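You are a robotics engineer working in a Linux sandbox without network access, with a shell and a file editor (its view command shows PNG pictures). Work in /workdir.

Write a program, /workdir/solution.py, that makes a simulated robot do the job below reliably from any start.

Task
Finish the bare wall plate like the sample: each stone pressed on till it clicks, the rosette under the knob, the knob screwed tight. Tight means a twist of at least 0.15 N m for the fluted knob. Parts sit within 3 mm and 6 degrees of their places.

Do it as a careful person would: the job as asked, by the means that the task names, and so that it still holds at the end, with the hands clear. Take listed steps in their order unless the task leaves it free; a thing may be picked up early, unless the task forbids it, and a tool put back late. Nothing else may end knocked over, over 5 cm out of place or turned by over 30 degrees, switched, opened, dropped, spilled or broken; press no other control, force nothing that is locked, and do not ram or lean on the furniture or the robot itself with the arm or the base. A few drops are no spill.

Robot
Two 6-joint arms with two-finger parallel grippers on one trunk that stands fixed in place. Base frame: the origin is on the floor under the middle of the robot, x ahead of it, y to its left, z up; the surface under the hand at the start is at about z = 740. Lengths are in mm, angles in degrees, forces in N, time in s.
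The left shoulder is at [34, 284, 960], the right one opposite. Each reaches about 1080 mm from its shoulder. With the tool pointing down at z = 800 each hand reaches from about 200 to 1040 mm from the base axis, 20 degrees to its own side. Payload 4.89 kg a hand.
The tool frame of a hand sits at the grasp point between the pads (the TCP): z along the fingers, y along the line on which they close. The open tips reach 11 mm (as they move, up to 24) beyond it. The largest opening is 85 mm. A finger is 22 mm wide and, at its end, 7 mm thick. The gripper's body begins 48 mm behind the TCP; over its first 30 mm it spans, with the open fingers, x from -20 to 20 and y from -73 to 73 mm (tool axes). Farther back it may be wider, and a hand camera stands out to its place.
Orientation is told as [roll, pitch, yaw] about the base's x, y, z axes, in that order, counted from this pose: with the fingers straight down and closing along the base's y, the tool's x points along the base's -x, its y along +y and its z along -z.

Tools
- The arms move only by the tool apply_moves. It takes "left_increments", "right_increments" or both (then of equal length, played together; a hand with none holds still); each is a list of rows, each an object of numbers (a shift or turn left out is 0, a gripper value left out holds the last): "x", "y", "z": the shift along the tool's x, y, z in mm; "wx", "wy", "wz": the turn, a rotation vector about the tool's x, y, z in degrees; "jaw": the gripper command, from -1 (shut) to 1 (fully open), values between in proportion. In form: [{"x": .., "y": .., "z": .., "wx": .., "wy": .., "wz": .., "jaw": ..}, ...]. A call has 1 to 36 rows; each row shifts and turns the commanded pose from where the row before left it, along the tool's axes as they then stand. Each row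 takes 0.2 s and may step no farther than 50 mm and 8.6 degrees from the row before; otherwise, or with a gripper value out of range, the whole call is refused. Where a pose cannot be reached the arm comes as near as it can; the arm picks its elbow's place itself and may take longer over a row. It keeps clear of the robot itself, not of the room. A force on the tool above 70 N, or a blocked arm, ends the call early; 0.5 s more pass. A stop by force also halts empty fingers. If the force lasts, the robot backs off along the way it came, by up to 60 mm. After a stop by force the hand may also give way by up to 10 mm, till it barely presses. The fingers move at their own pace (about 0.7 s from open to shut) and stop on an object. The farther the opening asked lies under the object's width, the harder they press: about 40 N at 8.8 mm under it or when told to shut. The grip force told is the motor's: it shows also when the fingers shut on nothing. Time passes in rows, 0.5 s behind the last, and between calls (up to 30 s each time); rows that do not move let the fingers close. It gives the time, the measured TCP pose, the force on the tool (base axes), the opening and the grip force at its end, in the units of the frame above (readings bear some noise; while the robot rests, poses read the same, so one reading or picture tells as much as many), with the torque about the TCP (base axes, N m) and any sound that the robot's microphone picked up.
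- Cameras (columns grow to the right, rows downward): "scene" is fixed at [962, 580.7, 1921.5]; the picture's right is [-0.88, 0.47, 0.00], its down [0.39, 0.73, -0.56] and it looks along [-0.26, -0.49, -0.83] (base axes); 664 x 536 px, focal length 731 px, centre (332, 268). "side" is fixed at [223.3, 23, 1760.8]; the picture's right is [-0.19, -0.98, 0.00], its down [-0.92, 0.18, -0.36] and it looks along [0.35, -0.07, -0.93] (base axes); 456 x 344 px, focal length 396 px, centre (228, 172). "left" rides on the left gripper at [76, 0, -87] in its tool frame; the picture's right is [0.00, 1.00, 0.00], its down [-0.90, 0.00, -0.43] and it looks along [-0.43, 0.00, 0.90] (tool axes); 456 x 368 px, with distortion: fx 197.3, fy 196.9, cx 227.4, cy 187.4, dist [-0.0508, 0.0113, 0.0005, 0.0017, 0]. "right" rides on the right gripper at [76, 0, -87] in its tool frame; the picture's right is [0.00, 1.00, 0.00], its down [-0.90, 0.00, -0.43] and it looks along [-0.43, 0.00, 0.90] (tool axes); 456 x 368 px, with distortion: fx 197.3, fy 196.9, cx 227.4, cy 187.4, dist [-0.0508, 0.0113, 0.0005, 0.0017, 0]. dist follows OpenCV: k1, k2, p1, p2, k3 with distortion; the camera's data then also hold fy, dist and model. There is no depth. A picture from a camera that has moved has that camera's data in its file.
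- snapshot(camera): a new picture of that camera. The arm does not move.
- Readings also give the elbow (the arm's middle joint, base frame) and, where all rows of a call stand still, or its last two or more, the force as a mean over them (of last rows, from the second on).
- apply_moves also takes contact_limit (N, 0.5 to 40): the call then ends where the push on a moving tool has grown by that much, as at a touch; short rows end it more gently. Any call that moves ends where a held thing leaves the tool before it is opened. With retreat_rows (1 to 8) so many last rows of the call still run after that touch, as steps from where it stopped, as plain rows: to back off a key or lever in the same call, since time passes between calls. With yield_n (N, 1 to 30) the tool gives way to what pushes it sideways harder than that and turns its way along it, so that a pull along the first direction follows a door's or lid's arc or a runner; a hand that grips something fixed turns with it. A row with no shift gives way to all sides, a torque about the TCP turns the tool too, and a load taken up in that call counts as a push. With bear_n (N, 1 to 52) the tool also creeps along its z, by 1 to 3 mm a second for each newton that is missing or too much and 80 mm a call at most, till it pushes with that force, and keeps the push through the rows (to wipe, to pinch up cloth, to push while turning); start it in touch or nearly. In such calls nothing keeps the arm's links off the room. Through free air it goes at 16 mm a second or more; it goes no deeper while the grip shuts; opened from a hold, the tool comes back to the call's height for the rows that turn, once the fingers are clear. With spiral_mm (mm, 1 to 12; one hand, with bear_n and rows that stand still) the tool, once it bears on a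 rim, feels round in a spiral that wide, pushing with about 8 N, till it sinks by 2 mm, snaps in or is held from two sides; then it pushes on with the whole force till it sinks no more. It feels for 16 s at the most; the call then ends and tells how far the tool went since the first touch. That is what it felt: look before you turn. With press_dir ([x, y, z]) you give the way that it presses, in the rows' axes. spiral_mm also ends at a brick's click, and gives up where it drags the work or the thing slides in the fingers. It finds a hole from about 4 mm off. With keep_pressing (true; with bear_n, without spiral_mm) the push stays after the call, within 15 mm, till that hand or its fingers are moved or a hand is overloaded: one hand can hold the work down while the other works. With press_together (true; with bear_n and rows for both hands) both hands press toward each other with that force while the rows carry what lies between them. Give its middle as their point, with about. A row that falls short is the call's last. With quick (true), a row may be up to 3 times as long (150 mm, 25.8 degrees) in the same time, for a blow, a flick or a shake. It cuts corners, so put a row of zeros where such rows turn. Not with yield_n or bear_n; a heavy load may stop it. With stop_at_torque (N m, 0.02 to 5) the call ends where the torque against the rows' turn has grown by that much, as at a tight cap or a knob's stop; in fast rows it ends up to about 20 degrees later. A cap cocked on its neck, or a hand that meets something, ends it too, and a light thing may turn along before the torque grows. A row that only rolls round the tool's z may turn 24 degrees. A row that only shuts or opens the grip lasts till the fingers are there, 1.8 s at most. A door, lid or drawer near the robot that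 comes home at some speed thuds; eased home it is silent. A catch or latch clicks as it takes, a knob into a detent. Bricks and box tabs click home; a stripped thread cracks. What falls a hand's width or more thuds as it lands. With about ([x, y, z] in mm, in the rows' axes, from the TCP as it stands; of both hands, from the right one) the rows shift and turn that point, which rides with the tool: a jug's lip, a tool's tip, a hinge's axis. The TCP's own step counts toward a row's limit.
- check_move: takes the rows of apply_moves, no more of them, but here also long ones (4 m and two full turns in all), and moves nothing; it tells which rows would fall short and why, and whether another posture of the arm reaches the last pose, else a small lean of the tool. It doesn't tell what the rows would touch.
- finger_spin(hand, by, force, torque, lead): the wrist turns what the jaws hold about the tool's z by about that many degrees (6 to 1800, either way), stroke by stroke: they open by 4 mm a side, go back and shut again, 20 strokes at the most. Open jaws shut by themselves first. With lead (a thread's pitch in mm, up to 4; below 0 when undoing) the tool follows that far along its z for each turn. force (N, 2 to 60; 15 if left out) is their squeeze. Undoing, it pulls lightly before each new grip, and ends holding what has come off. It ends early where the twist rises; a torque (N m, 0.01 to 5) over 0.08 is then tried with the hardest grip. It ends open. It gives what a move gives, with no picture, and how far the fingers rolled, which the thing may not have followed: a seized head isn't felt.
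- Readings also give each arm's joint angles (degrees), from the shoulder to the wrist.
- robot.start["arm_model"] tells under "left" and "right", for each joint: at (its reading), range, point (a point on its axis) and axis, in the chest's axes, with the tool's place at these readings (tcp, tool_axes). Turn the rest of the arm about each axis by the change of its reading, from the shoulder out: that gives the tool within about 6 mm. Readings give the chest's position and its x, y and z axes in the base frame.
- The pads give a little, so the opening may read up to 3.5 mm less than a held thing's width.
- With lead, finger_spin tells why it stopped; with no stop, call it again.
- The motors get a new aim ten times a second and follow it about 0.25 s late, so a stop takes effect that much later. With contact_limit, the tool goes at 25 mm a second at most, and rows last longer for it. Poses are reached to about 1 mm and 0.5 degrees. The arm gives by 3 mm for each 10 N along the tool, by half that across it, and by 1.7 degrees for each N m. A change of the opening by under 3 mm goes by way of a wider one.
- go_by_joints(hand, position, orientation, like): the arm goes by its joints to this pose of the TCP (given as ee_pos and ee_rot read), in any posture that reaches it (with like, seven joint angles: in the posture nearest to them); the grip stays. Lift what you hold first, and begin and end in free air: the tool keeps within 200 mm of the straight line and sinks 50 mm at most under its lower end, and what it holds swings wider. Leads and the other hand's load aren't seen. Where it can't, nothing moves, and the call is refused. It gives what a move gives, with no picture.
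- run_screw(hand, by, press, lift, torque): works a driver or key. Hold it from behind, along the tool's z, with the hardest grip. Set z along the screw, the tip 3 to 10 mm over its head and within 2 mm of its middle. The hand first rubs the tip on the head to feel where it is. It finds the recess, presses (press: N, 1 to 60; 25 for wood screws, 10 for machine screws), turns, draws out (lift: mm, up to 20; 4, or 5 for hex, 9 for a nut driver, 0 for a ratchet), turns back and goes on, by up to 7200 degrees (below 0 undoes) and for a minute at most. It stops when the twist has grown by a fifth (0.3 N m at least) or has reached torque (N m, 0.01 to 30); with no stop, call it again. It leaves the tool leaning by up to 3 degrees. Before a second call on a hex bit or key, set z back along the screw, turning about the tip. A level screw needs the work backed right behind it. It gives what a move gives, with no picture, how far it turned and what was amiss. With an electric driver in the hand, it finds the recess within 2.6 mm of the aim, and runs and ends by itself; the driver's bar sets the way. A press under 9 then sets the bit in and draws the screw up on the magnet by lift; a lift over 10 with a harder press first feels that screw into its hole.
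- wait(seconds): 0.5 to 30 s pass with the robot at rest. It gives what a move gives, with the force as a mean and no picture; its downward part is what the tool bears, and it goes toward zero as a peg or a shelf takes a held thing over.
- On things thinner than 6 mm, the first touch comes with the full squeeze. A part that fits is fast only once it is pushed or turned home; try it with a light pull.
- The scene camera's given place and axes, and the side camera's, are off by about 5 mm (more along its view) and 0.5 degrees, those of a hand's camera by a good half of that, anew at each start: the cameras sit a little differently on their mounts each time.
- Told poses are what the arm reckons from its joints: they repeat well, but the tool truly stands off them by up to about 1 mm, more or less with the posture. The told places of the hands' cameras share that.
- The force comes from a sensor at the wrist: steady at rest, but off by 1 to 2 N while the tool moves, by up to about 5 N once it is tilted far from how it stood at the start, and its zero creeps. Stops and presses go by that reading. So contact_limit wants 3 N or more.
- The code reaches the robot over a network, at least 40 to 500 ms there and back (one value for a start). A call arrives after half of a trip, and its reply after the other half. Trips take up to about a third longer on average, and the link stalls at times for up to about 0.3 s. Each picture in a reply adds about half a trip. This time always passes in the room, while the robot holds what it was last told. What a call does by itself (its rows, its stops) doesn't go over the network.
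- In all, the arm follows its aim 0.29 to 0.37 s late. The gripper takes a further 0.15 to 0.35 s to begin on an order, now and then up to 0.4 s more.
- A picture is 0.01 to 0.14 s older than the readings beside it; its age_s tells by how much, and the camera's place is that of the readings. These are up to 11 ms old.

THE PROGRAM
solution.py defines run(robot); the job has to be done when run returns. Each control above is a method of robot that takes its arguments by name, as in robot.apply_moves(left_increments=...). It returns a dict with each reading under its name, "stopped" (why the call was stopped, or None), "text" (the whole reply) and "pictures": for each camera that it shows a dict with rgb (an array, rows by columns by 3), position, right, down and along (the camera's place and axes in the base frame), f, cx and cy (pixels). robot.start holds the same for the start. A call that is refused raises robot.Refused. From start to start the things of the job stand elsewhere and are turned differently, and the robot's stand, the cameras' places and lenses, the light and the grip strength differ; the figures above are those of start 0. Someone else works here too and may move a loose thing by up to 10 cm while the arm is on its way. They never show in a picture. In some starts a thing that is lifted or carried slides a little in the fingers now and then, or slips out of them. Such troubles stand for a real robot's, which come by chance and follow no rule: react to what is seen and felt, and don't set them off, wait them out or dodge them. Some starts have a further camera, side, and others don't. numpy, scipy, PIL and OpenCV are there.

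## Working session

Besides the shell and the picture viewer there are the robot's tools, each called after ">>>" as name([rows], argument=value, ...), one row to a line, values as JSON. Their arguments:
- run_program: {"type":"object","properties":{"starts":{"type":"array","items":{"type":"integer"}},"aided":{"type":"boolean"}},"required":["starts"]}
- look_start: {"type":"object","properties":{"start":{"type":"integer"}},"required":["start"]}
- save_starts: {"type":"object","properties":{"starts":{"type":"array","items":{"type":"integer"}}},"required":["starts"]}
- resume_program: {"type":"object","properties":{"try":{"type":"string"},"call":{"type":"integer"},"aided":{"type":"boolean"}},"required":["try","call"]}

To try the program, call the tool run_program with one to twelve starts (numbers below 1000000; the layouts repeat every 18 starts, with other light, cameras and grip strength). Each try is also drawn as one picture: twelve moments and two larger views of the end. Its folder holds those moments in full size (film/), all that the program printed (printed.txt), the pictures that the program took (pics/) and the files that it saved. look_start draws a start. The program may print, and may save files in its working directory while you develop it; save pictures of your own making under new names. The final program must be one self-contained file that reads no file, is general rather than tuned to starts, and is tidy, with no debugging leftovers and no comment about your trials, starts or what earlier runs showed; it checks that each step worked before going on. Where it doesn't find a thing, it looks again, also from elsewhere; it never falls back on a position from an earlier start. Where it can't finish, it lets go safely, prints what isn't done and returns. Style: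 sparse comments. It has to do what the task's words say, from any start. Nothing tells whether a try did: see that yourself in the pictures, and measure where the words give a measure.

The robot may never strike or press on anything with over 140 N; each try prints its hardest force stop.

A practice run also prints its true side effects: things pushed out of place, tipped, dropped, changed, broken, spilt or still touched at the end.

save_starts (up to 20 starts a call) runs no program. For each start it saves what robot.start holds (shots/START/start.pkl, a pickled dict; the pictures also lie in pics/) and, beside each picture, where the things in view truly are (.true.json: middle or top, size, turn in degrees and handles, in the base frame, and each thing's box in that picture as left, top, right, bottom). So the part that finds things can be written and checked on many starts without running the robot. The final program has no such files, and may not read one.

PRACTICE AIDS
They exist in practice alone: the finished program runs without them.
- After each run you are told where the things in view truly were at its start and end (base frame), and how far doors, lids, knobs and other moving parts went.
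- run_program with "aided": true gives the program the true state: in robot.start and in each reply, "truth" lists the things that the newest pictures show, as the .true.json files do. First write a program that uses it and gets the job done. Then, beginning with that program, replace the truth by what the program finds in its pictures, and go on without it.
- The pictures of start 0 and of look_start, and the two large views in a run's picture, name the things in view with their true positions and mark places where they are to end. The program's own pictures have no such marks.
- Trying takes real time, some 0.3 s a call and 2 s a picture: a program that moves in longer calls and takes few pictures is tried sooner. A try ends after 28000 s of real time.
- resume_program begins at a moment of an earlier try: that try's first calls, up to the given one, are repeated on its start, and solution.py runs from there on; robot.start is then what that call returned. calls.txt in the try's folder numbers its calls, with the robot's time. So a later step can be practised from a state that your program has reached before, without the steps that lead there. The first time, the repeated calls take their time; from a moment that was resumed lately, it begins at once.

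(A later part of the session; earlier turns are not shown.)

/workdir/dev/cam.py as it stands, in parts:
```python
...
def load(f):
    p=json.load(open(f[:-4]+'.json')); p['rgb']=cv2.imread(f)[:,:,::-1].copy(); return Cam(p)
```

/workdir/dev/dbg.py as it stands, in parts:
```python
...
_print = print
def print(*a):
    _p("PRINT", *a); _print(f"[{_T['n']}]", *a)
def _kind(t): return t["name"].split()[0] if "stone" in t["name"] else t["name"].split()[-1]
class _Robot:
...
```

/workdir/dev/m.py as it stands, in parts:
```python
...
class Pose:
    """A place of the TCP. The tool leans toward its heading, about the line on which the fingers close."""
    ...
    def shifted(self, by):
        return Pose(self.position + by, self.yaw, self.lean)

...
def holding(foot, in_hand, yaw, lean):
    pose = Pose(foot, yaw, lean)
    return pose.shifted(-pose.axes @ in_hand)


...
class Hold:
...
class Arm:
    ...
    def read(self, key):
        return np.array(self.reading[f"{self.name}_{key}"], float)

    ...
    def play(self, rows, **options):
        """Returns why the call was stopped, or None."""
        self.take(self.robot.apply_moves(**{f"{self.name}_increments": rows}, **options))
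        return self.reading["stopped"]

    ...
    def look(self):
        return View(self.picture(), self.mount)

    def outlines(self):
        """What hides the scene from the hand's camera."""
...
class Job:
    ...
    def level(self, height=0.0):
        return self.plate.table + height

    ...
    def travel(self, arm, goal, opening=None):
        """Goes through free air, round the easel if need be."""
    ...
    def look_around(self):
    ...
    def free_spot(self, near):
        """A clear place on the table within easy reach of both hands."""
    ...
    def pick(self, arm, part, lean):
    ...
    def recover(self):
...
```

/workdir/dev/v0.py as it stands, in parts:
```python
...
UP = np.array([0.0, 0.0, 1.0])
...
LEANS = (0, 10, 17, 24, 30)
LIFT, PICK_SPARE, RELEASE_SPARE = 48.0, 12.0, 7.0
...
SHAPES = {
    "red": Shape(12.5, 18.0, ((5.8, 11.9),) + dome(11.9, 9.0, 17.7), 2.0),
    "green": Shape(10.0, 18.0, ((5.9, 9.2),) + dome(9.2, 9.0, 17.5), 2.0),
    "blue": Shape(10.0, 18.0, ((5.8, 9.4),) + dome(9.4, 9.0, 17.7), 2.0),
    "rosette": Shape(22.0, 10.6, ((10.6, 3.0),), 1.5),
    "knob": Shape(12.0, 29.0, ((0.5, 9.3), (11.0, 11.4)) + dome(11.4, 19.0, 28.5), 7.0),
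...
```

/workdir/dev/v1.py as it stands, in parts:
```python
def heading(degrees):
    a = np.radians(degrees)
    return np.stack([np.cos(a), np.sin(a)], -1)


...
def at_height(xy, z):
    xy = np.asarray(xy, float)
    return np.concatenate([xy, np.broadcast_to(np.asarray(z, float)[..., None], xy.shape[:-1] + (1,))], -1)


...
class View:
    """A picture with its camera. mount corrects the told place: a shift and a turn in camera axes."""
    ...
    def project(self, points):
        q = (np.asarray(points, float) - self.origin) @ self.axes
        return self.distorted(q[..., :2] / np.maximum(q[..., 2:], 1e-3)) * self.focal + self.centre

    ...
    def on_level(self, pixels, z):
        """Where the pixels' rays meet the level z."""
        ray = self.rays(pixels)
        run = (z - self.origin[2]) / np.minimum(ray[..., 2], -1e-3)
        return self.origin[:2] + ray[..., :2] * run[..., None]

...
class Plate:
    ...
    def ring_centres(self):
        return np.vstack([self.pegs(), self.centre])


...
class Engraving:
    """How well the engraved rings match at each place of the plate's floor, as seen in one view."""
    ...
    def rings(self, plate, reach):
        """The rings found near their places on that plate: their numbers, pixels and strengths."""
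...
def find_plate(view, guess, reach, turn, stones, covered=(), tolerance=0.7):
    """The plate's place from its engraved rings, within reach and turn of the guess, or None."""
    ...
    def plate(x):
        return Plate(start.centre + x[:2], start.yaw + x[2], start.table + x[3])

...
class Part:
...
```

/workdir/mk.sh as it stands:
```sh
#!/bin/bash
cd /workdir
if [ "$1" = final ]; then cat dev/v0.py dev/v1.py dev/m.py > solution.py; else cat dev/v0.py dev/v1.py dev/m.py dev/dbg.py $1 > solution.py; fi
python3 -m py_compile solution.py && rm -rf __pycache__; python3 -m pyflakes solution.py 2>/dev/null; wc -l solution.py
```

```bash
cd /workdir; ls runs/010_start0 | head; sed -n '1,140p' runs/010_start0/log.txt | cut -c1-235 | sed -n '28,110p'
```

```text
calls.txt
film
film.png
log.txt
pics
printed.txt
snaps.pkl
solution.py
   PLATE 40 moved [1.23, 0.92, -0.06, -5.4] err [2.13, 0.16, -0.19]
27 53.1 r calibrate/travel/move [655.6, -25.7, 820.5] [0.3, -0.1, 70.0] F [0.5, -0.2, 0.0] Tz 0.0 w 85.0 0.2  
28 snap right look_around/calibrate/picture pic 12 
29 57.2 r calibrate/travel/move [669.3, -44.4, 820.5] [-0.3, -0.1, 0.0] F [-0.1, 0.4, 0.2] Tz 0.0 w 85.0 0.1  
30 snap right look_around/calibrate/picture pic 13 
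31 61.2 r calibrate/travel/move [656.5, -63.9, 820.6] [0.2, 0.1, -69.8] F [0.4, 0.4, -0.1] Tz 0.0 w 85.0 0.1  
32 snap right look_around/calibrate/picture pic 14 
33 65.2 r calibrate/travel/move [638.8, -45.0, 811.0] [0.0, -24.7, 0.2] F [0.0, 1.1, -0.1] Tz -0.06 w 85.0 0.1  
34 snap right look_around/calibrate/picture pic 15 
35 69.8 r pick/travel/move [538.4, -258.8, 813.0] [0.2, -0.2, 3.2] F [-0.4, -0.2, 0.3] Tz 0.01 w 44.1 0.0  
36 snap right pick/look/picture pic 16 
   FIT pick green moved [1.69, -0.05] err [-0.41, -0.54] dz -0.29 ([541.0, -259.0, 749.0], 90.0, 0)
37 72.6 r fetch/pick/move [540.3, -260.0, 800.8] [0.0, -0.1, 3.7] F [-0.2, -0.1, 0.3] Tz 0.01 w 32.0 0.1  
38 75.1 r fetch/pick/move [540.8, -259.8, 766.1] [-0.3, 0.2, 3.3] F [0.1, -0.1, 0.4] Tz 0.01 w 32.0 0.0  
39 77.1 r fetch/pick/grip [540.7, -259.9, 765.9] [-0.3, 0.2, 3.3] F [0.1, 0.0, 0.6] Tz 0.0 w 19.9 39.8  
40 78.6 r fetch/pick/move [540.3, -259.9, 813.9] [0.2, 0.0, 3.3] F [0.4, 0.1, 0.4] Tz -0.01 w 19.9 40.0  
41 80.8 r hover/travel/move [646.4, -88.9, 814.0] [-0.1, 0.2, -0.5] F [-0.4, -0.2, -0.2] Tz -0.01 w 19.9 40.0  
42 snap right hover/look/picture pic 17 
   PLATE 5 moved [-0.03, -0.25, 0.03, -0.18] err [-0.33, -0.56, -0.27]
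   FIT hover green moved [-0.28, -0.45] err [-0.97, -0.4] dz -0.19 ([647.0, -89.0, 797.0], 85.0, 0)
43 84.0 r set_stone/come_close/move [647.2, -90.3, 780.6] [-0.1, 0.2, -0.5] F [0.3, 0.2, 0.3] Tz 0.0 w 19.9 39.8  
44 85.4 r come_close/settle/move [646.8, -90.5, 780.6] [0.1, -0.4, -0.9] F [0.1, 0.5, 0.6] Tz 0.01 w 19.9 40.3  
45 86.8 r come_close/settle/move [647.1, -90.4, 781.0] [0.0, 0.1, -0.6] F [0.3, 0.4, -0.1] Tz 0.0 w 19.9 39.8  
46 88.1 r come_close/settle/move [646.0, -90.0, 781.3] [0.0, 0.1, -0.6] F [0.4, 0.0, 0.0] Tz -0.01 w 19.9 39.9  
47 91.1 r _run_code/set_stone/feel_in [646.2, -90.3, 772.8] [-0.2, 0.1, -0.6] F [0.2, -0.2, 2.4] Tz 0.01 w 19.9 39.7 STOP 8 (right hand): it sank and bears again, or is held from two sides; the commanded pose is now t {'the right tool 
48 93.1 r set_stone/let_go/grip [646.2, -90.3, 772.8] [-0.2, 0.1, -0.6] F [-0.3, 0.4, 0.9] Tz 0.0 w 26.9 0.1  
49 94.5 r let_go/rise/move [646.2, -90.4, 811.5] [-0.1, 0.0, -0.6] F [-0.5, 0.4, -0.1] Tz -0.01 w 26.9 0.0  
50 snap right set_stone/look/picture pic 18 
   PLATE 5 moved [-0.29, 0.23, -0.17, 0.04] err [-0.61, -0.33, -0.44]
   FIT set_stone green moved [0.61, -0.21] err [-0.35, -0.54] dz -0.29 ([647.0, -90.0, 756.0], 85.0, 0)
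51 97.7 r pick/travel/move [774.4, -254.7, 813.1] [0.1, 0.3, -1.8] F [0.0, -0.3, 0.8] Tz -0.01 w 43.7 0.1  
52 snap right pick/look/picture pic 19 
   FIT pick green moved [1.61, -0.09] err [-0.32, 0.13] dz -0.29 ([777.0, -254.0, 749.0], 159.0, 0)
53 100.5 r fetch/pick/move [775.9, -252.9, 800.7] [-0.2, -0.2, -2.3] F [0.0, -0.3, 0.4] Tz 0.0 w 31.6 0.1  
54 101.8 r pick/settle/move [777.0, -253.5, 800.9] [0.0, 0.2, -1.7] F [0.6, -0.4, 0.3] Tz 0.0 w 31.6 0.0  
55 104.3 r fetch/pick/move [777.4, -254.5, 766.0] [0.3, -0.4, -1.7] F [0.0, 0.5, 0.7] Tz 0.0 w 31.6 0.0  
56 105.7 r pick/settle/move [776.6, -253.9, 766.2] [0.0, 0.3, -2.2] F [0.3, 0.3, 0.4] Tz 0.0 w 31.6 0.0  
57 107.7 r fetch/pick/grip [776.6, -253.9, 766.1] [0.0, 0.3, -2.2] F [0.1, 0.8, 0.6] Tz -0.01 w 19.5 39.6  
58 109.2 r fetch/pick/move [776.0, -253.6, 813.7] [0.0, 0.3, -2.2] F [0.5, 0.2, -0.3] Tz 0.0 w 19.5 39.7  
59 111.5 r hover/travel/move [691.4, -45.2, 813.7] [0.0, 0.0, 0.6] F [0.2, -0.2, 0.2] Tz -0.01 w 19.5 39.8  
60 snap right hover/look/picture pic 20 
   PLATE 5 moved [-0.29, 0.16, 0.01, -0.0] err [-0.9, -0.17, -0.44]
   FIT hover green moved [-0.81, -0.18] err [-1.2, -0.38] dz -0.69 ([692.0, -45.0, 797.0], 162.0, 0)
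61 114.8 r set_stone/come_close/move [691.4, -45.5, 781.3] [-0.1, -0.1, 0.6] F [-0.2, -0.3, 0.3] Tz 0.0 w 19.5 40.4  
62 117.3 r _run_code/set_stone/feel_in [691.3, -45.6, 772.9] [0.0, 0.0, 0.6] F [0.2, 0.2, 2.3] Tz -0.03 w 19.5 39.5 STOP 8 (right hand): it sank and bears again, or is held from two sides; the commanded pose is now t {'the right tool w
63 119.3 r set_stone/let_go/grip [691.3, -45.6, 772.9] [0.1, 0.0, 0.6] F [0.4, 0.2, 0.5] Tz -0.01 w 27.7 0.1  
64 120.8 r let_go/rise/move [691.8, -45.5, 811.6] [0.1, -0.1, 0.6] F [0.3, 0.2, 0.5] Tz -0.01 w 27.7 0.0  
65 snap right set_stone/look/picture pic 21 
   PLATE 5 moved [0.18, -0.03, 0.02, 0.03] err [-0.72, -0.2, -0.42]
   FIT set_stone green moved [0.48, -0.3] err [-0.24, 0.18] dz -0.29 ([692.0, -46.0, 756.0], 162.0, 0)
66 124.5 r pick/travel/move [440.2, -253.6, 813.6] [-0.1, -0.3, 1.1] F [0.5, 0.0, 0.6] Tz 0.0 w 49.5 0.2  
67 snap right pick/look/picture pic 22 
   FIT pick red moved [1.97, -0.09] err [-0.66, -0.4] dz -0.29 ([442.0, -253.0, 749.0], 46.0, 0)
68 127.3 r fetch/pick/move [442.0, -253.1, 800.9] [0.0, 0.3, 1.1] F [0.2, -0.1, 0.4] Tz 0.0 w 37.4 0.1  
69 129.9 r fetch/pick/move [440.7, -253.9, 766.1] [-0.2, -0.1, 1.1] F [-0.1, -0.1, 0.3] Tz 0.01 w 37.4 0.0  
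70 131.3 r pick/settle/move [441.3, -253.1, 765.1] [-0.2, -0.1, 1.1] F [-0.2, 0.0, 0.7] Tz 0.0 w 37.4 0.1  
71 133.5 r fetch/pick/grip [441.3, -253.2, 764.9] [0.0, 0.4, 1.1] F [-0.2, 0.1, 0.2] Tz 0.0 w 24.2 40.0  
72 135.1 r fetch/pick/move [441.2, -253.3, 812.9] [0.0, 0.2, 1.1] F [0.0, -0.1, -0.4] Tz -0.02 w 24.2 39.8  
73 138.9 r hover/travel/move [645.1, -127.3, 814.6] [0.2, -0.1, 86.6] F [-0.1, -0.4, -0.2] Tz 0.0 w 0.0 32.0  
PRINT Setback: the red part left the fingers.
74 142.8 r pick/travel/move [635.9, -256.6, 813.1] [0.1, -0.6, 1.0] F [0.3, 0.2, 0.4] Tz 0.0 w 49.1 0.1  
75 snap right pick/look/picture pic 23 [('red', [615.0, -144.0, 759.0], 15)]
   FIT pick red moved [1.86, 0.05] err [-1.11, -0.58] dz -0.29 ([638.0, -259.0, 749.0], -170.0, 0)
76 145.5 r fetch/pick/move [636.8, -259.3, 800.8] [-0.1, 0.1, 0.6] F [-0.5, -0.1, 0.4] Tz 0.01 w 37.1 0.0  
77 148.1 r fetch/pick/move [636.5, -260.0, 765.4] [-0.1, 0.1, 0.6] F [0.5, 0.1, 0.5] Tz 0.01 w 37.1 0.0  
78 150.3 r fetch/pick/grip [636.5, -260.0, 765.5] [-0.1, 0.1, 0.6] F [0.1, -0.1, 1.0] Tz 0.0 w 24.6 39.7  
79 151.8 r fetch/pick/move [636.6, -260.0, 813.2] [0.1, 0.3, 0.6] F [-0.2, -0.2, -0.8] Tz 0.0 w 24.6 39.9  
80 155.8 r hover/travel/move [646.1, -127.8, 813.2] [-0.3, -0.2, 86.5] F [0.5, -0.4, 0.3] Tz 0.0 w 24.6 39.7  
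81 snap right hover/look/picture pic 24 [('red', [615.0, -144.0, 759.0], 15)]
   PLATE 5 moved [-0.21, 0.01, 0.01, -0.0] err [-0.94, -0.19, -0.4]
   FIT hover red moved [-0.29, -0.4] err [-1.02, 0.32] dz -0.58 ([647.0, -128.0, 797.0], -83.0, 1)
82 159.4 r set_stone/come_close/move [645.7, -128.9, 781.0] [-0.1, 0.2, 86.4] F [-0.5, -0.1, -0.2] Tz 0.01 w 24.6 40.0  
83 160.7 r come_close/settle/move [646.2, -128.1, 780.1] [0.4, 0.0, 86.4] F [-0.2, 0.3, 0.1] Tz 0.01 w 24.6 39.7  
84 162.1 r come_close/settle/move [645.3, -127.8, 780.9] [-0.1, 0.2, 86.4] F [0.0, 0.3, -0.3] Tz 0.0 w 24.6 39.4  
85 163.4 r come_close/settle/move [645.7, -128.7, 779.8] [-0.2, -0.2, 86.8] F [-0.4, 0.1, 0.1] Tz 0.0 w 24.6 39.9  
86 166.0 r _run_code/set_stone/feel_in [645.6, -128.9, 772.7] [0.2, -0.1, 86.7] F [0.9, 0.0, 1.2] Tz -0.02 w 24.6 39.3 STOP 8 (right hand): it sank and bears again, or is held from two sides; the commanded pose is now t {'the right too
87 168.0 r set_stone/let_go/grip [645.6, -128.9, 772.7] [0.2, -0.2, 86.7] F [0.4, -0.2, 0.0] Tz 0.01 w 32.4 0.0  
88 169.4 r let_go/rise/move [645.7, -128.8, 810.6] [0.1, -0.2, 86.7] F [0.2, -0.3, -0.2] Tz -0.01 w 32.4 0.1  
89 snap right set_stone/look/picture pic 25 [('red', [612.0, -146.0, 759.0], 18)]
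   PLATE 5 FAIL
   PLATE 110 FAIL
90 172.5 r locate_plate/travel/move [646.9, -25.4, 869.1] [0.0, -0.1, 86.7] F [-0.2, 0.1, -0.3] Tz 0.0 w 32.4 0.1  
91 snap right locate_plate/look/picture pic 26 [('red', [612.0, -146.0, 759.0], 18)]
```

View /workdir/runs/010_start5/film.png

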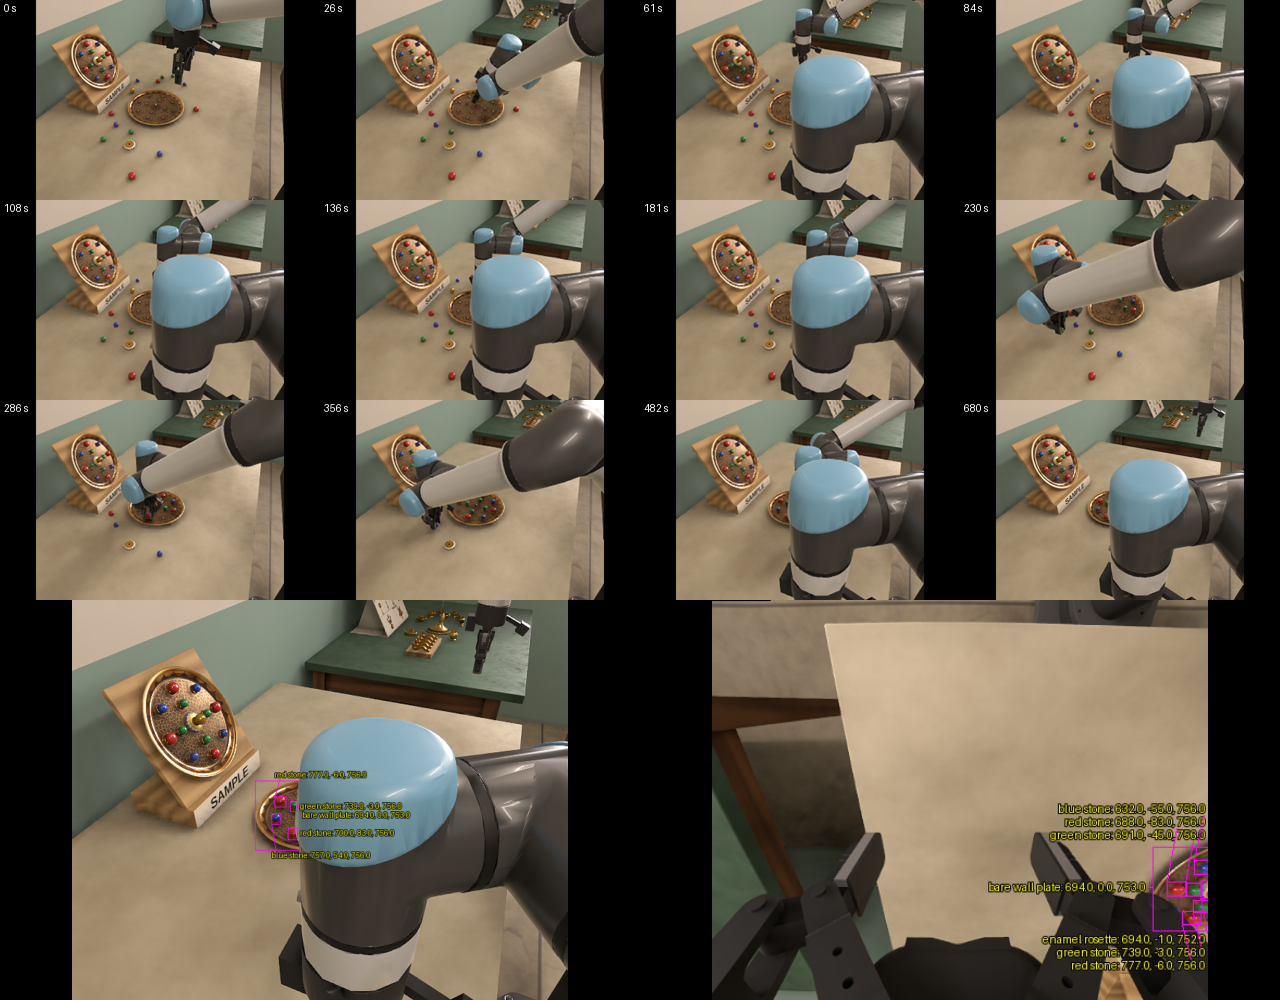

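```bash
cd /workdir; grep -h "FIT\|PLATE" runs/010_start0/log.txt runs/010_start5/log.txt | grep -v "PLATE 5 moved\|FIT set_stone" | cut -c4-140 | awk '{print}' | grep -v "FIT pick" ; echo; sed -n '/^25[0-9] /,$p' runs/010_start5/log.txt | grep -v "PLATE\|snap" | cut -c1-200 | awk 'NR<14 || NR>58'
```

```text
PLATE 40 moved [5.54, 7.26, -0.38, 0.96] err [-1.46, -2.74, -0.38]
PLATE 40 moved [1.23, 0.92, -0.06, -5.4] err [2.13, 0.16, -0.19]
FIT hover green moved [-0.28, -0.45] err [-0.97, -0.4] dz -0.19 ([647.0, -89.0, 797.0], 85.0, 0)
FIT hover green moved [-0.81, -0.18] err [-1.2, -0.38] dz -0.69 ([692.0, -45.0, 797.0], 162.0, 0)
FIT hover red moved [-0.29, -0.4] err [-1.02, 0.32] dz -0.58 ([647.0, -128.0, 797.0], -83.0, 1)
PLATE 5 FAIL
PLATE 110 FAIL
FIT hover blue moved [-0.04, 0.4] err [-0.07, -0.1] dz -0.99 ([590.0, 15.0, 796.0], -164.0, 0)
FIT hover blue moved [-0.04, -0.08] err [-1.03, 0.26] dz -0.17 ([706.0, -106.0, 797.0], -149.0, 0)
PLATE 5 FAIL
PLATE 110 FAIL
PLATE 5 FAIL
PLATE 110 FAIL
PLATE 5 FAIL
PLATE 110 FAIL
FIT hover blue moved None err None dz -0.29 ([660.0, -31.0, 853.0], 110.0, 0)
FIT hover green moved [-0.39, -0.04] err [1.12, -0.37] dz 0.11 ([600.0, -45.0, 798.0], 120.0, 1)
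FIT hover green moved [0.06, 0.05] err [1.89, -0.4] dz -0.39 ([645.0, 0.0, 796.0], 160.0, 0)
FIT hover red moved [-0.14, 0.45] err [0.87, -0.36] dz -0.39 ([564.0, -45.0, 795.0], 150.0, 0)
PLATE 5 FAIL
PLATE 110 FAIL
FIT hover red moved [-0.06, 0.17] err [0.27, -0.91] dz -0.59 ([647.0, 38.0, 798.0], 80.0, 0)
PLATE 5 FAIL
PLATE 110 FAIL
PLATE 5 FAIL
PLATE 110 FAIL
PLATE 5 FAIL
PLATE 110 FAIL
FIT hover blue moved [-0.2, 0.04] err [1.25, 0.49] dz 0.21 ([586.0, -105.0, 797.0], 110.0, 1)
PLATE 5 FAIL
PLATE 110 FAIL
FIT hover blue moved [0.12, 0.17] err [1.87, 0.39] dz -0.99 ([702.0, 13.0, 797.0], -70.0, 0)
PLATE 40 moved [0.52, 0.01, 0.34, 1.81] err [-4.48, 0.01, 0.34]
PLATE 40 moved [-3.16, -0.69, -0.06, -3.02] err [-3.99, -1.96, -0.08]
FIT hover green moved [-0.28, 0.0] err [-0.72, 0.44] dz -0.95 ([695.0, -45.0, 798.0], -81.0, 0)
FIT hover green moved [0.27, 0.18] err [-0.59, 0.48] dz -0.95 ([649.0, 0.0, 797.0], -110.0, 0)
FIT hover red moved [-0.95, -0.23] err [-0.91, -0.93] dz -0.45 ([694.0, -82.0, 797.0], 27.0, 0)
PLATE 5 FAIL
PLATE 110 FAIL
FIT hover red moved [-1.1, 0.09] err [-1.18, 0.04] dz -0.05 ([611.0, 0.0, 797.0], -16.0, 0)
FIT hover blue moved [-0.1, 0.01] err [-0.9, 0.18] dz -1.25 ([636.0, -59.0, 798.0], -113.0, 0)
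PLATE 5 FAIL
PLATE 110 FAIL
FIT hover blue moved [-0.28, 0.6] err [-0.57, 0.62] dz -1.14 ([753.0, -60.0, 798.0], -146.0, 0)
FIT hover green moved [0.28, 0.48] err [0.26, -0.62] dz -1.25 ([740.0, 0.0, 796.0], 123.0, 0)
FIT hover green moved [0.49, 0.08] err [-0.17, -1.27] dz -0.65 ([694.0, 43.0, 797.0], -77.0, 0)
FIT hover red moved [-0.79, -1.23] err [-1.42, -2.54] dz -0.55 ([693.0, 82.0, 798.0], 71.0, 0)
PLATE 5 FAIL
PLATE 110 FAIL
FIT hover red moved [0.51, 0.25] err [0.43, -0.9] dz -0.75 ([776.0, -2.0, 797.0], -26.0, 1)
PLATE 5 FAIL
PLATE 110 FAIL
FIT hover blue moved [0.07, -0.75] err [-0.02, -1.43] dz -0.85 ([634.0, 57.0, 798.0], -81.0, 0)
PLATE 5 FAIL
PLATE 110 FAIL
FIT hover blue moved [-0.47, 0.18] err [-0.93, -0.68] dz -0.25 ([752.0, 58.0, 797.0], 6.0, 0)
FIT hover rosette moved [-0.02, -0.67] err [0.14, -1.75] dz -0.85 ([692.0, 0.0, 793.0], 30.0, 0)
FIT hover knob moved None err None dz -0.75 ([693.0, -1.0, 813.0], 174.0, 1)
FIT hover knob moved None err None dz -0.35 ([694.0, -1.0, 813.0], 174.0, 1)
FIT hover knob moved None err None dz -0.65 ([694.0, 0.0, 814.0], 174.0, 1)
FIT hover knob moved [-1.13, 0.44] err [-1.97, -0.11] dz -0.55 ([694.0, 1.0, 814.0], 175.0, 1)

   FIT hover rosette moved [-0.02, -0.67] err [0.14, -1.75] dz -0.85 ([692.0, 0.0, 793.0], 30.0, 0)
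251 386.2 l fit_rosette/come_close/move [691.8, -1.9, 791.0] [0.1, 0.2, -50.0] F [0.0, -0.1, -1.2] Tz -0.02 w 43.2 42.3  
252 387.3 l come_close/settle/move [691.8, -1.9, 791.1] [0.1, 0.2, -50.0] F [0.2, 0.1, -1.2] Tz -0.03 w 43.2 42.7  
253 388.3 l come_close/settle/move [692.6, -2.5, 791.6] [-0.4, -0.1, -49.5] F [0.3, 0.1, -1.4] Tz -0.02 w 43.2 42.3  
254 389.4 l come_close/settle/move [691.7, -1.7, 792.6] [0.1, -0.2, -50.1] F [0.2, 0.0, -1.5] Tz -0.02 w 43.2 42.0  
255 390.8 l _run_code/fit_rosette/move [692.7, -1.8, 786.2] [0.2, -0.2, -49.8] F [0.3, -0.2, -1.5] Tz -0.03 w 43.2 42.1 STOP 1 (left hand): the force on the tool changed by as much as was asked; the c
256 409.6 l _run_code/fit_rosette/feel_in [692.6, -1.4, 769.6] [0.0, -0.1, -50.6] F [1.3, 4.8, 6.0] Tz 0.1 w 42.8 41.2  {'the left tool went since the first touch': [0.4, 0.2, 0.0]}
257 411.7 l fit_rosette/let_go/grip [692.6, -1.3, 769.6] [-0.1, -0.1, -50.6] F [0.0, 0.0, -0.1] Tz -0.01 w 50.8 0.1  
258 412.7 l let_go/rise/move [691.2, -4.1, 803.2] [0.1, 0.1, -49.7] F [-0.1, 0.1, -0.6] Tz -0.02 w 50.8 0.1  
259 413.8 l let_go/rise/move [690.9, -3.9, 807.2] [0.1, 0.1, -49.7] F [0.1, -0.4, -0.4] Tz -0.04 w 50.8 0.0  
PRINT petal 4.69
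261 418.0 l park/travel/move [431.0, 520.9, 959.6] [-0.4, 0.0, -0.2] F [0.2, -0.3, -0.1] Tz -0.04 w 84.8 0.0  
262 422.1 r pick/travel/move [848.2, -64.4, 816.9] [0.1, 0.2, 1.9] F [0.2, -0.1, 0.0] Tz -0.01 w 48.4 0.0  
305 490.4 r fetch/pick/grip [585.7, 164.9, 769.6] [0.2, 0.1, 2.8] F [-0.4, 0.2, 0.3] Tz 0.0 w 23.6 42.9  
306 491.7 r fetch/pick/move [585.7, 165.0, 817.9] [0.3, 0.1, 2.8] F [-0.2, 0.1, -0.8] Tz -0.02 w 23.6 42.6  
307 493.7 r hover/travel/move [693.1, 0.6, 829.4] [-0.3, -0.1, 3.6] F [-0.1, 0.2, -0.3] Tz -0.02 w 23.6 43.1  
   FIT hover knob moved [-1.13, 0.44] err [-1.97, -0.11] dz -0.55 ([694.0, 1.0, 814.0], 175.0, 1)
309 496.2 r screw_knob/come_close/move [693.5, 0.0, 799.0] [0.2, 0.1, 3.6] F [0.0, 0.1, -0.1] Tz -0.01 w 23.6 42.8  
310 497.2 r come_close/settle/move [693.8, 0.0, 798.4] [-0.3, -0.1, 3.6] F [0.0, 0.4, -0.4] Tz 0.0 w 23.6 42.9  
311 498.6 r _run_code/screw_knob/move [693.2, 0.3, 793.9] [-0.2, -0.2, 3.6] F [0.4, 0.6, 0.7] Tz 0.0 w 23.6 42.6 STOP 1 (right hand): the force on the tool changed by as much as was asked; the command
PRINT knob height 24.3
312 550.7 r _run_module_as_main/_run_code/screw_knob [693.8, 0.4, 793.0] [-0.6, -0.1, 3.4] F [-0.1, 0.1, 0.1] Tz 0.0 w 35.2 0.0  {'fingers rolled': 720.0, 'strokes': 6}
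313 604.1 r _run_module_as_main/_run_code/screw_knob [693.6, 0.5, 792.0] [-1.5, -0.4, 3.6] F [0.1, 0.2, 0.4] Tz -0.02 w 35.6 0.0  {'fingers rolled': 720.0, 'strokes': 6}
314 657.7 r _run_module_as_main/_run_code/screw_knob [693.9, 0.5, 789.6] [-2.3, -0.4, 4.1] F [0.0, -0.1, 0.6] Tz -0.01 w 35.6 0.1  {'fingers rolled': 720.0, 'strokes': 6}
315 670.8 r _run_module_as_main/_run_code/screw_knob [695.3, -0.0, 789.8] [-1.3, -1.1, -16.5] F [0.0, 0.2, 0.4] Tz -0.03 w 35.6 0.0 the twist at the wrist rose to the torque asked for {'fingers rolled
PRINT knob height 20.19
316 672.5 r _run_code/screw_knob/grip [695.3, -0.0, 789.9] [-1.3, -1.1, -16.5] F [0.9, 0.8, 0.3] Tz -0.04 w 23.6 43.3  
317 673.6 r _run_module_as_main/_run_code/screw_knob [695.3, -0.0, 789.9] [-1.3, -1.1, -17.0] F [0.0, 0.2, 0.5] Tz -0.27 w 23.6 43.2 STOP 3 (right hand): the torque grew by the amount asked; the comma
PRINT twist -0.23
318 675.2 r screw_knob/let_go/grip [695.3, -0.0, 789.9] [-1.3, -1.1, -16.9] F [-0.2, -0.1, 0.5] Tz -0.01 w 31.6 0.1  
319 676.3 r let_go/rise/move [695.3, -0.2, 810.1] [0.1, -1.3, -16.9] F [0.2, -0.2, 0.5] Tz -0.03 w 31.6 0.1  
320 679.9 r park/travel/move [432.5, -520.2, 961.7] [-0.1, 0.1, 0.2] F [-0.1, 0.0, 0.6] Tz -0.02 w 85.2 0.1  
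PRINT The plate is finished.
```

```bash
cd /workdir; cat > dev/lib.py <<'E'
import pickle,glob,sys,time
exec(open('/workdir/dev/v0.py').read()+open('/workdir/dev/v1.py').read()+open('/workdir/dev/m.py').read())
def kind(t): return t['name'].split()[0] if 'stone' in t['name'] else t['name'].split()[-1]
START=pickle.load(open('/workdir/shots/0/start.pkl','rb'))
class _R: start=START
def snaps(pat):
    for f in sorted(glob.glob(f'/workdir/runs/{pat}/snaps.pkl')):
        for i,d in enumerate(pickle.load(open(f,'rb'))):
            d['run']=f.split('/')[-2]; d['i']=i
            if d['cam'] in ('left','right'):
                a=Arm(_R,d['cam']); a.reading=d['read']; a.mount=d['mounts'][d['cam']]; h=d['hold'][d['cam']]; a.hold=h and Hold(**h); d['arm']=a
                d['view']=View(d['pic'],a.mount)
            else: d['view']=View(d['pic'])
            yield d
def sheet(ims,cols,out='/workdir/dev/a.png',scale=1):
    ims=[cv2.resize(np.ascontiguousarray(i),None,fx=scale,fy=scale,interpolation=cv2.INTER_CUBIC) for i in ims]
    while len(ims)%cols: ims.append(ims[0]*0)
    cv2.imwrite(out,np.vstack([np.hstack(ims[r:r+cols]) for r in range(0,len(ims),cols)]))
def label(im,t):
    im=np.ascontiguousarray(im); cv2.putText(im,str(t),(3,14),0,0.5,(0,255,255),1); return im
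def crop(v,p,H=30,S=5):
    c=v.project(p); M=np.array([[S,0,S*(H-c[0])],[0,S,S*(H-c[1])]],float)
    return cv2.warpAffine(np.ascontiguousarray(v.rgb[...,::-1]),M,(2*H*S,2*H*S),flags=cv2.INTER_CUBIC),M
E
cat > dev/t12.py <<'E'
exec(open('/workdir/dev/lib.py').read())
ims=[]
for d in snaps('010_*'):
    if d['who'][0] in('hover','set_stone'):
        v=d['view']; g=Plate(**d['plate']); cov=d['arm'].outlines()
        r=find_plate(v,g,5,3,d['stones'],cov)
        if r is None:
            e=Engraving(v,g.centre,g.table,13,d['stones'],cov); R=e.rings(g,4.0)
            im=v.rgb[...,::-1].copy(); im[e.covered]=im[e.covered]//2+np.array([60,0,60],np.uint8)
            im=cv2.resize(im,None,fx=1.15,fy=1.15)
            if R is not None:
                err=np.linalg.norm(v.on_level(R[1],g.table+7)-g.ring_centres()[R[0]],axis=1)
                for k,p,s,er in zip(*R,err): cv2.putText(im,f'{s:.1f}/{er:.1f}',tuple((p*1.15).astype(int)),0,0.4,(255,255,255),1)
            ims.append(label(im,f"{d['run']} {d['i']} {d['who'][0]}"))
print(len(ims)); sheet(ims[:12:1][::2]+ims[12:15],3)
E
python3 dev/t12.py
```

```text
14
```

View /workdir/dev/a.png

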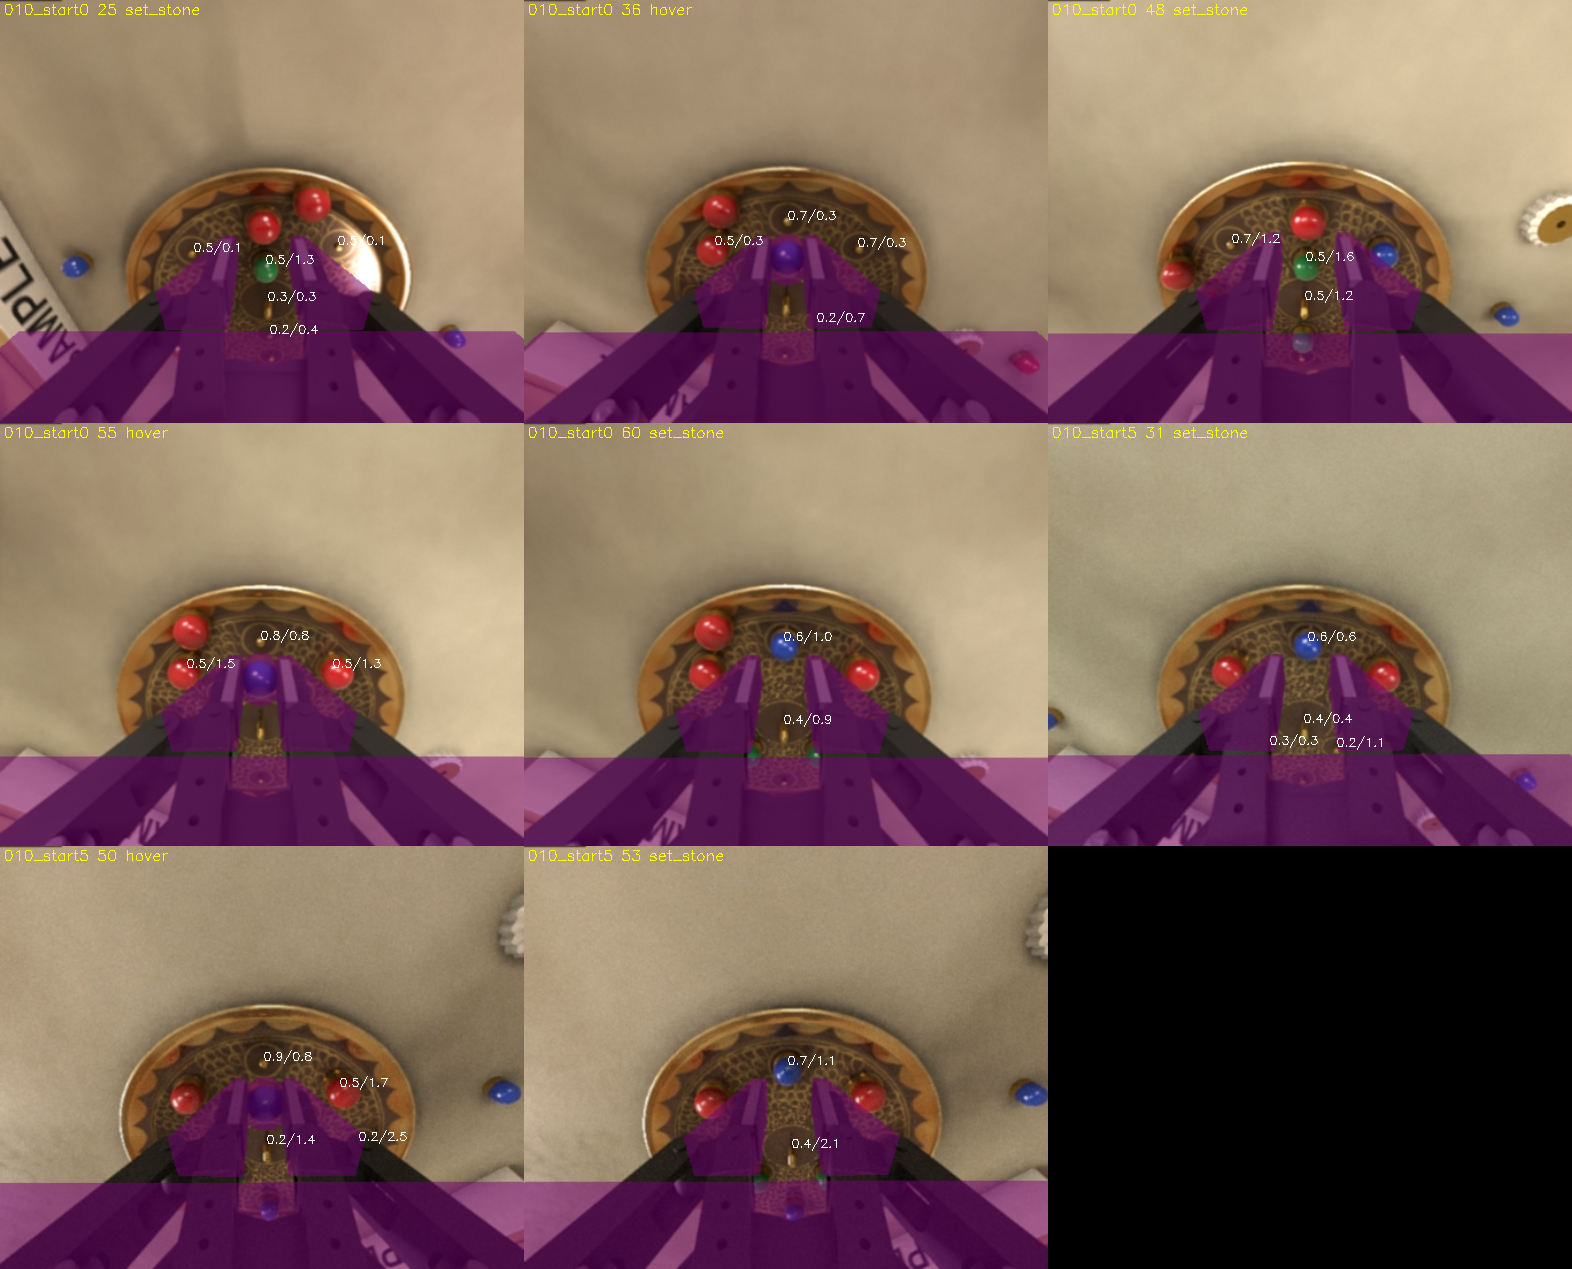

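```bash
cd /workdir; python3 - <<'E'
exec(open('/workdir/dev/lib.py').read())
for d in snaps('010_start0'):
    if d['i']==25:
        for t in d['truth']:
            if t['tilt']>3: print(t)
E
cat > dev/x_drop.py <<'E'


def run(robot):
    import random
    job = _T["job"] = Job(_Robot(robot)); rnd = random.Random(int(robot.start["left_ee_pos"][0] * 10))
    try:
        job.look_around()
        order = sorted(job.parts, key=lambda p: (p.xy[1] > 0, rnd.random()))
        n = 0
        for part in order:
            near = [p for p in job.parts if p.kind == part.kind and np.linalg.norm(p.xy - part.xy) < 25]
            if not near: continue
            part = near[0]; n += 1
            on_plate = n % 3 != 0 if part.kind not in ("knob", "rosette") else rnd.random() < 0.5
            if on_plate:
                spot = at_height(job.plate.centre + rnd.uniform(20, 128) * heading(rnd.uniform(0, 360)), job.level())
            else:
                spot = job.free_spot(np.array([rnd.uniform(450, 750), rnd.uniform(-300, 300)]))
            try:
                plan = job.plan(part, spot, LEANS)
                if plan is None: continue
                arm = plan[0]; job.pick(arm, part, plan[1])
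                pose = holding(spot + LIFT * UP, arm.hold.foot, arm.pose().yaw, plan[1])
                d = heading(rnd.uniform(100, 260)); v = rnd.choice([10, 25, 40])
                job.travel(arm, pose.shifted(at_height(-d * v * 2.5, 0)))
                s = pose.axes.T @ at_height(d * v, 0); row = dict(x=s[0], y=s[1], z=s[2])
                arm.play([row, dict(row, jaw=0.3), row, row]); arm.hold = None
                tip = not on_plate
                for yaw, ahead in ((-45, 25), (45, 25)):
                    job.travel(arm, Pose(at_height(spot[:2] + ahead * heading(yaw), 822), yaw, 0), 85); arm.look()
                t = min([t for t in _T["truth"] if _kind(t) == part.kind], key=lambda t: np.linalg.norm(t["centre"] - spot))
                _print(part.kind, "plate" if on_plate else "table", v, np.round(t["centre"] - spot), t["tilt"], end="; ")
                job.parts.append(Part("x" + part.kind, np.array(t["centre"][:2]))); SHAPES["x" + part.kind] = SHAPES[part.kind]
            except Trouble as e:
                print(e); job.recover()
    finally:
        _pk.dump(_snaps, open("snaps.pkl", "wb"))
E
./mk.sh dev/x_drop.py
```

```text
{'name': 'red stone', 'centre': [612.0, -146.0, 759.0], 'size': [25.0, 25.0, 18.0], 'yaw': 122.0, 'tilt': 18, 'foot_top_z': [745.0, 773.0]}
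1244 solution.py
```

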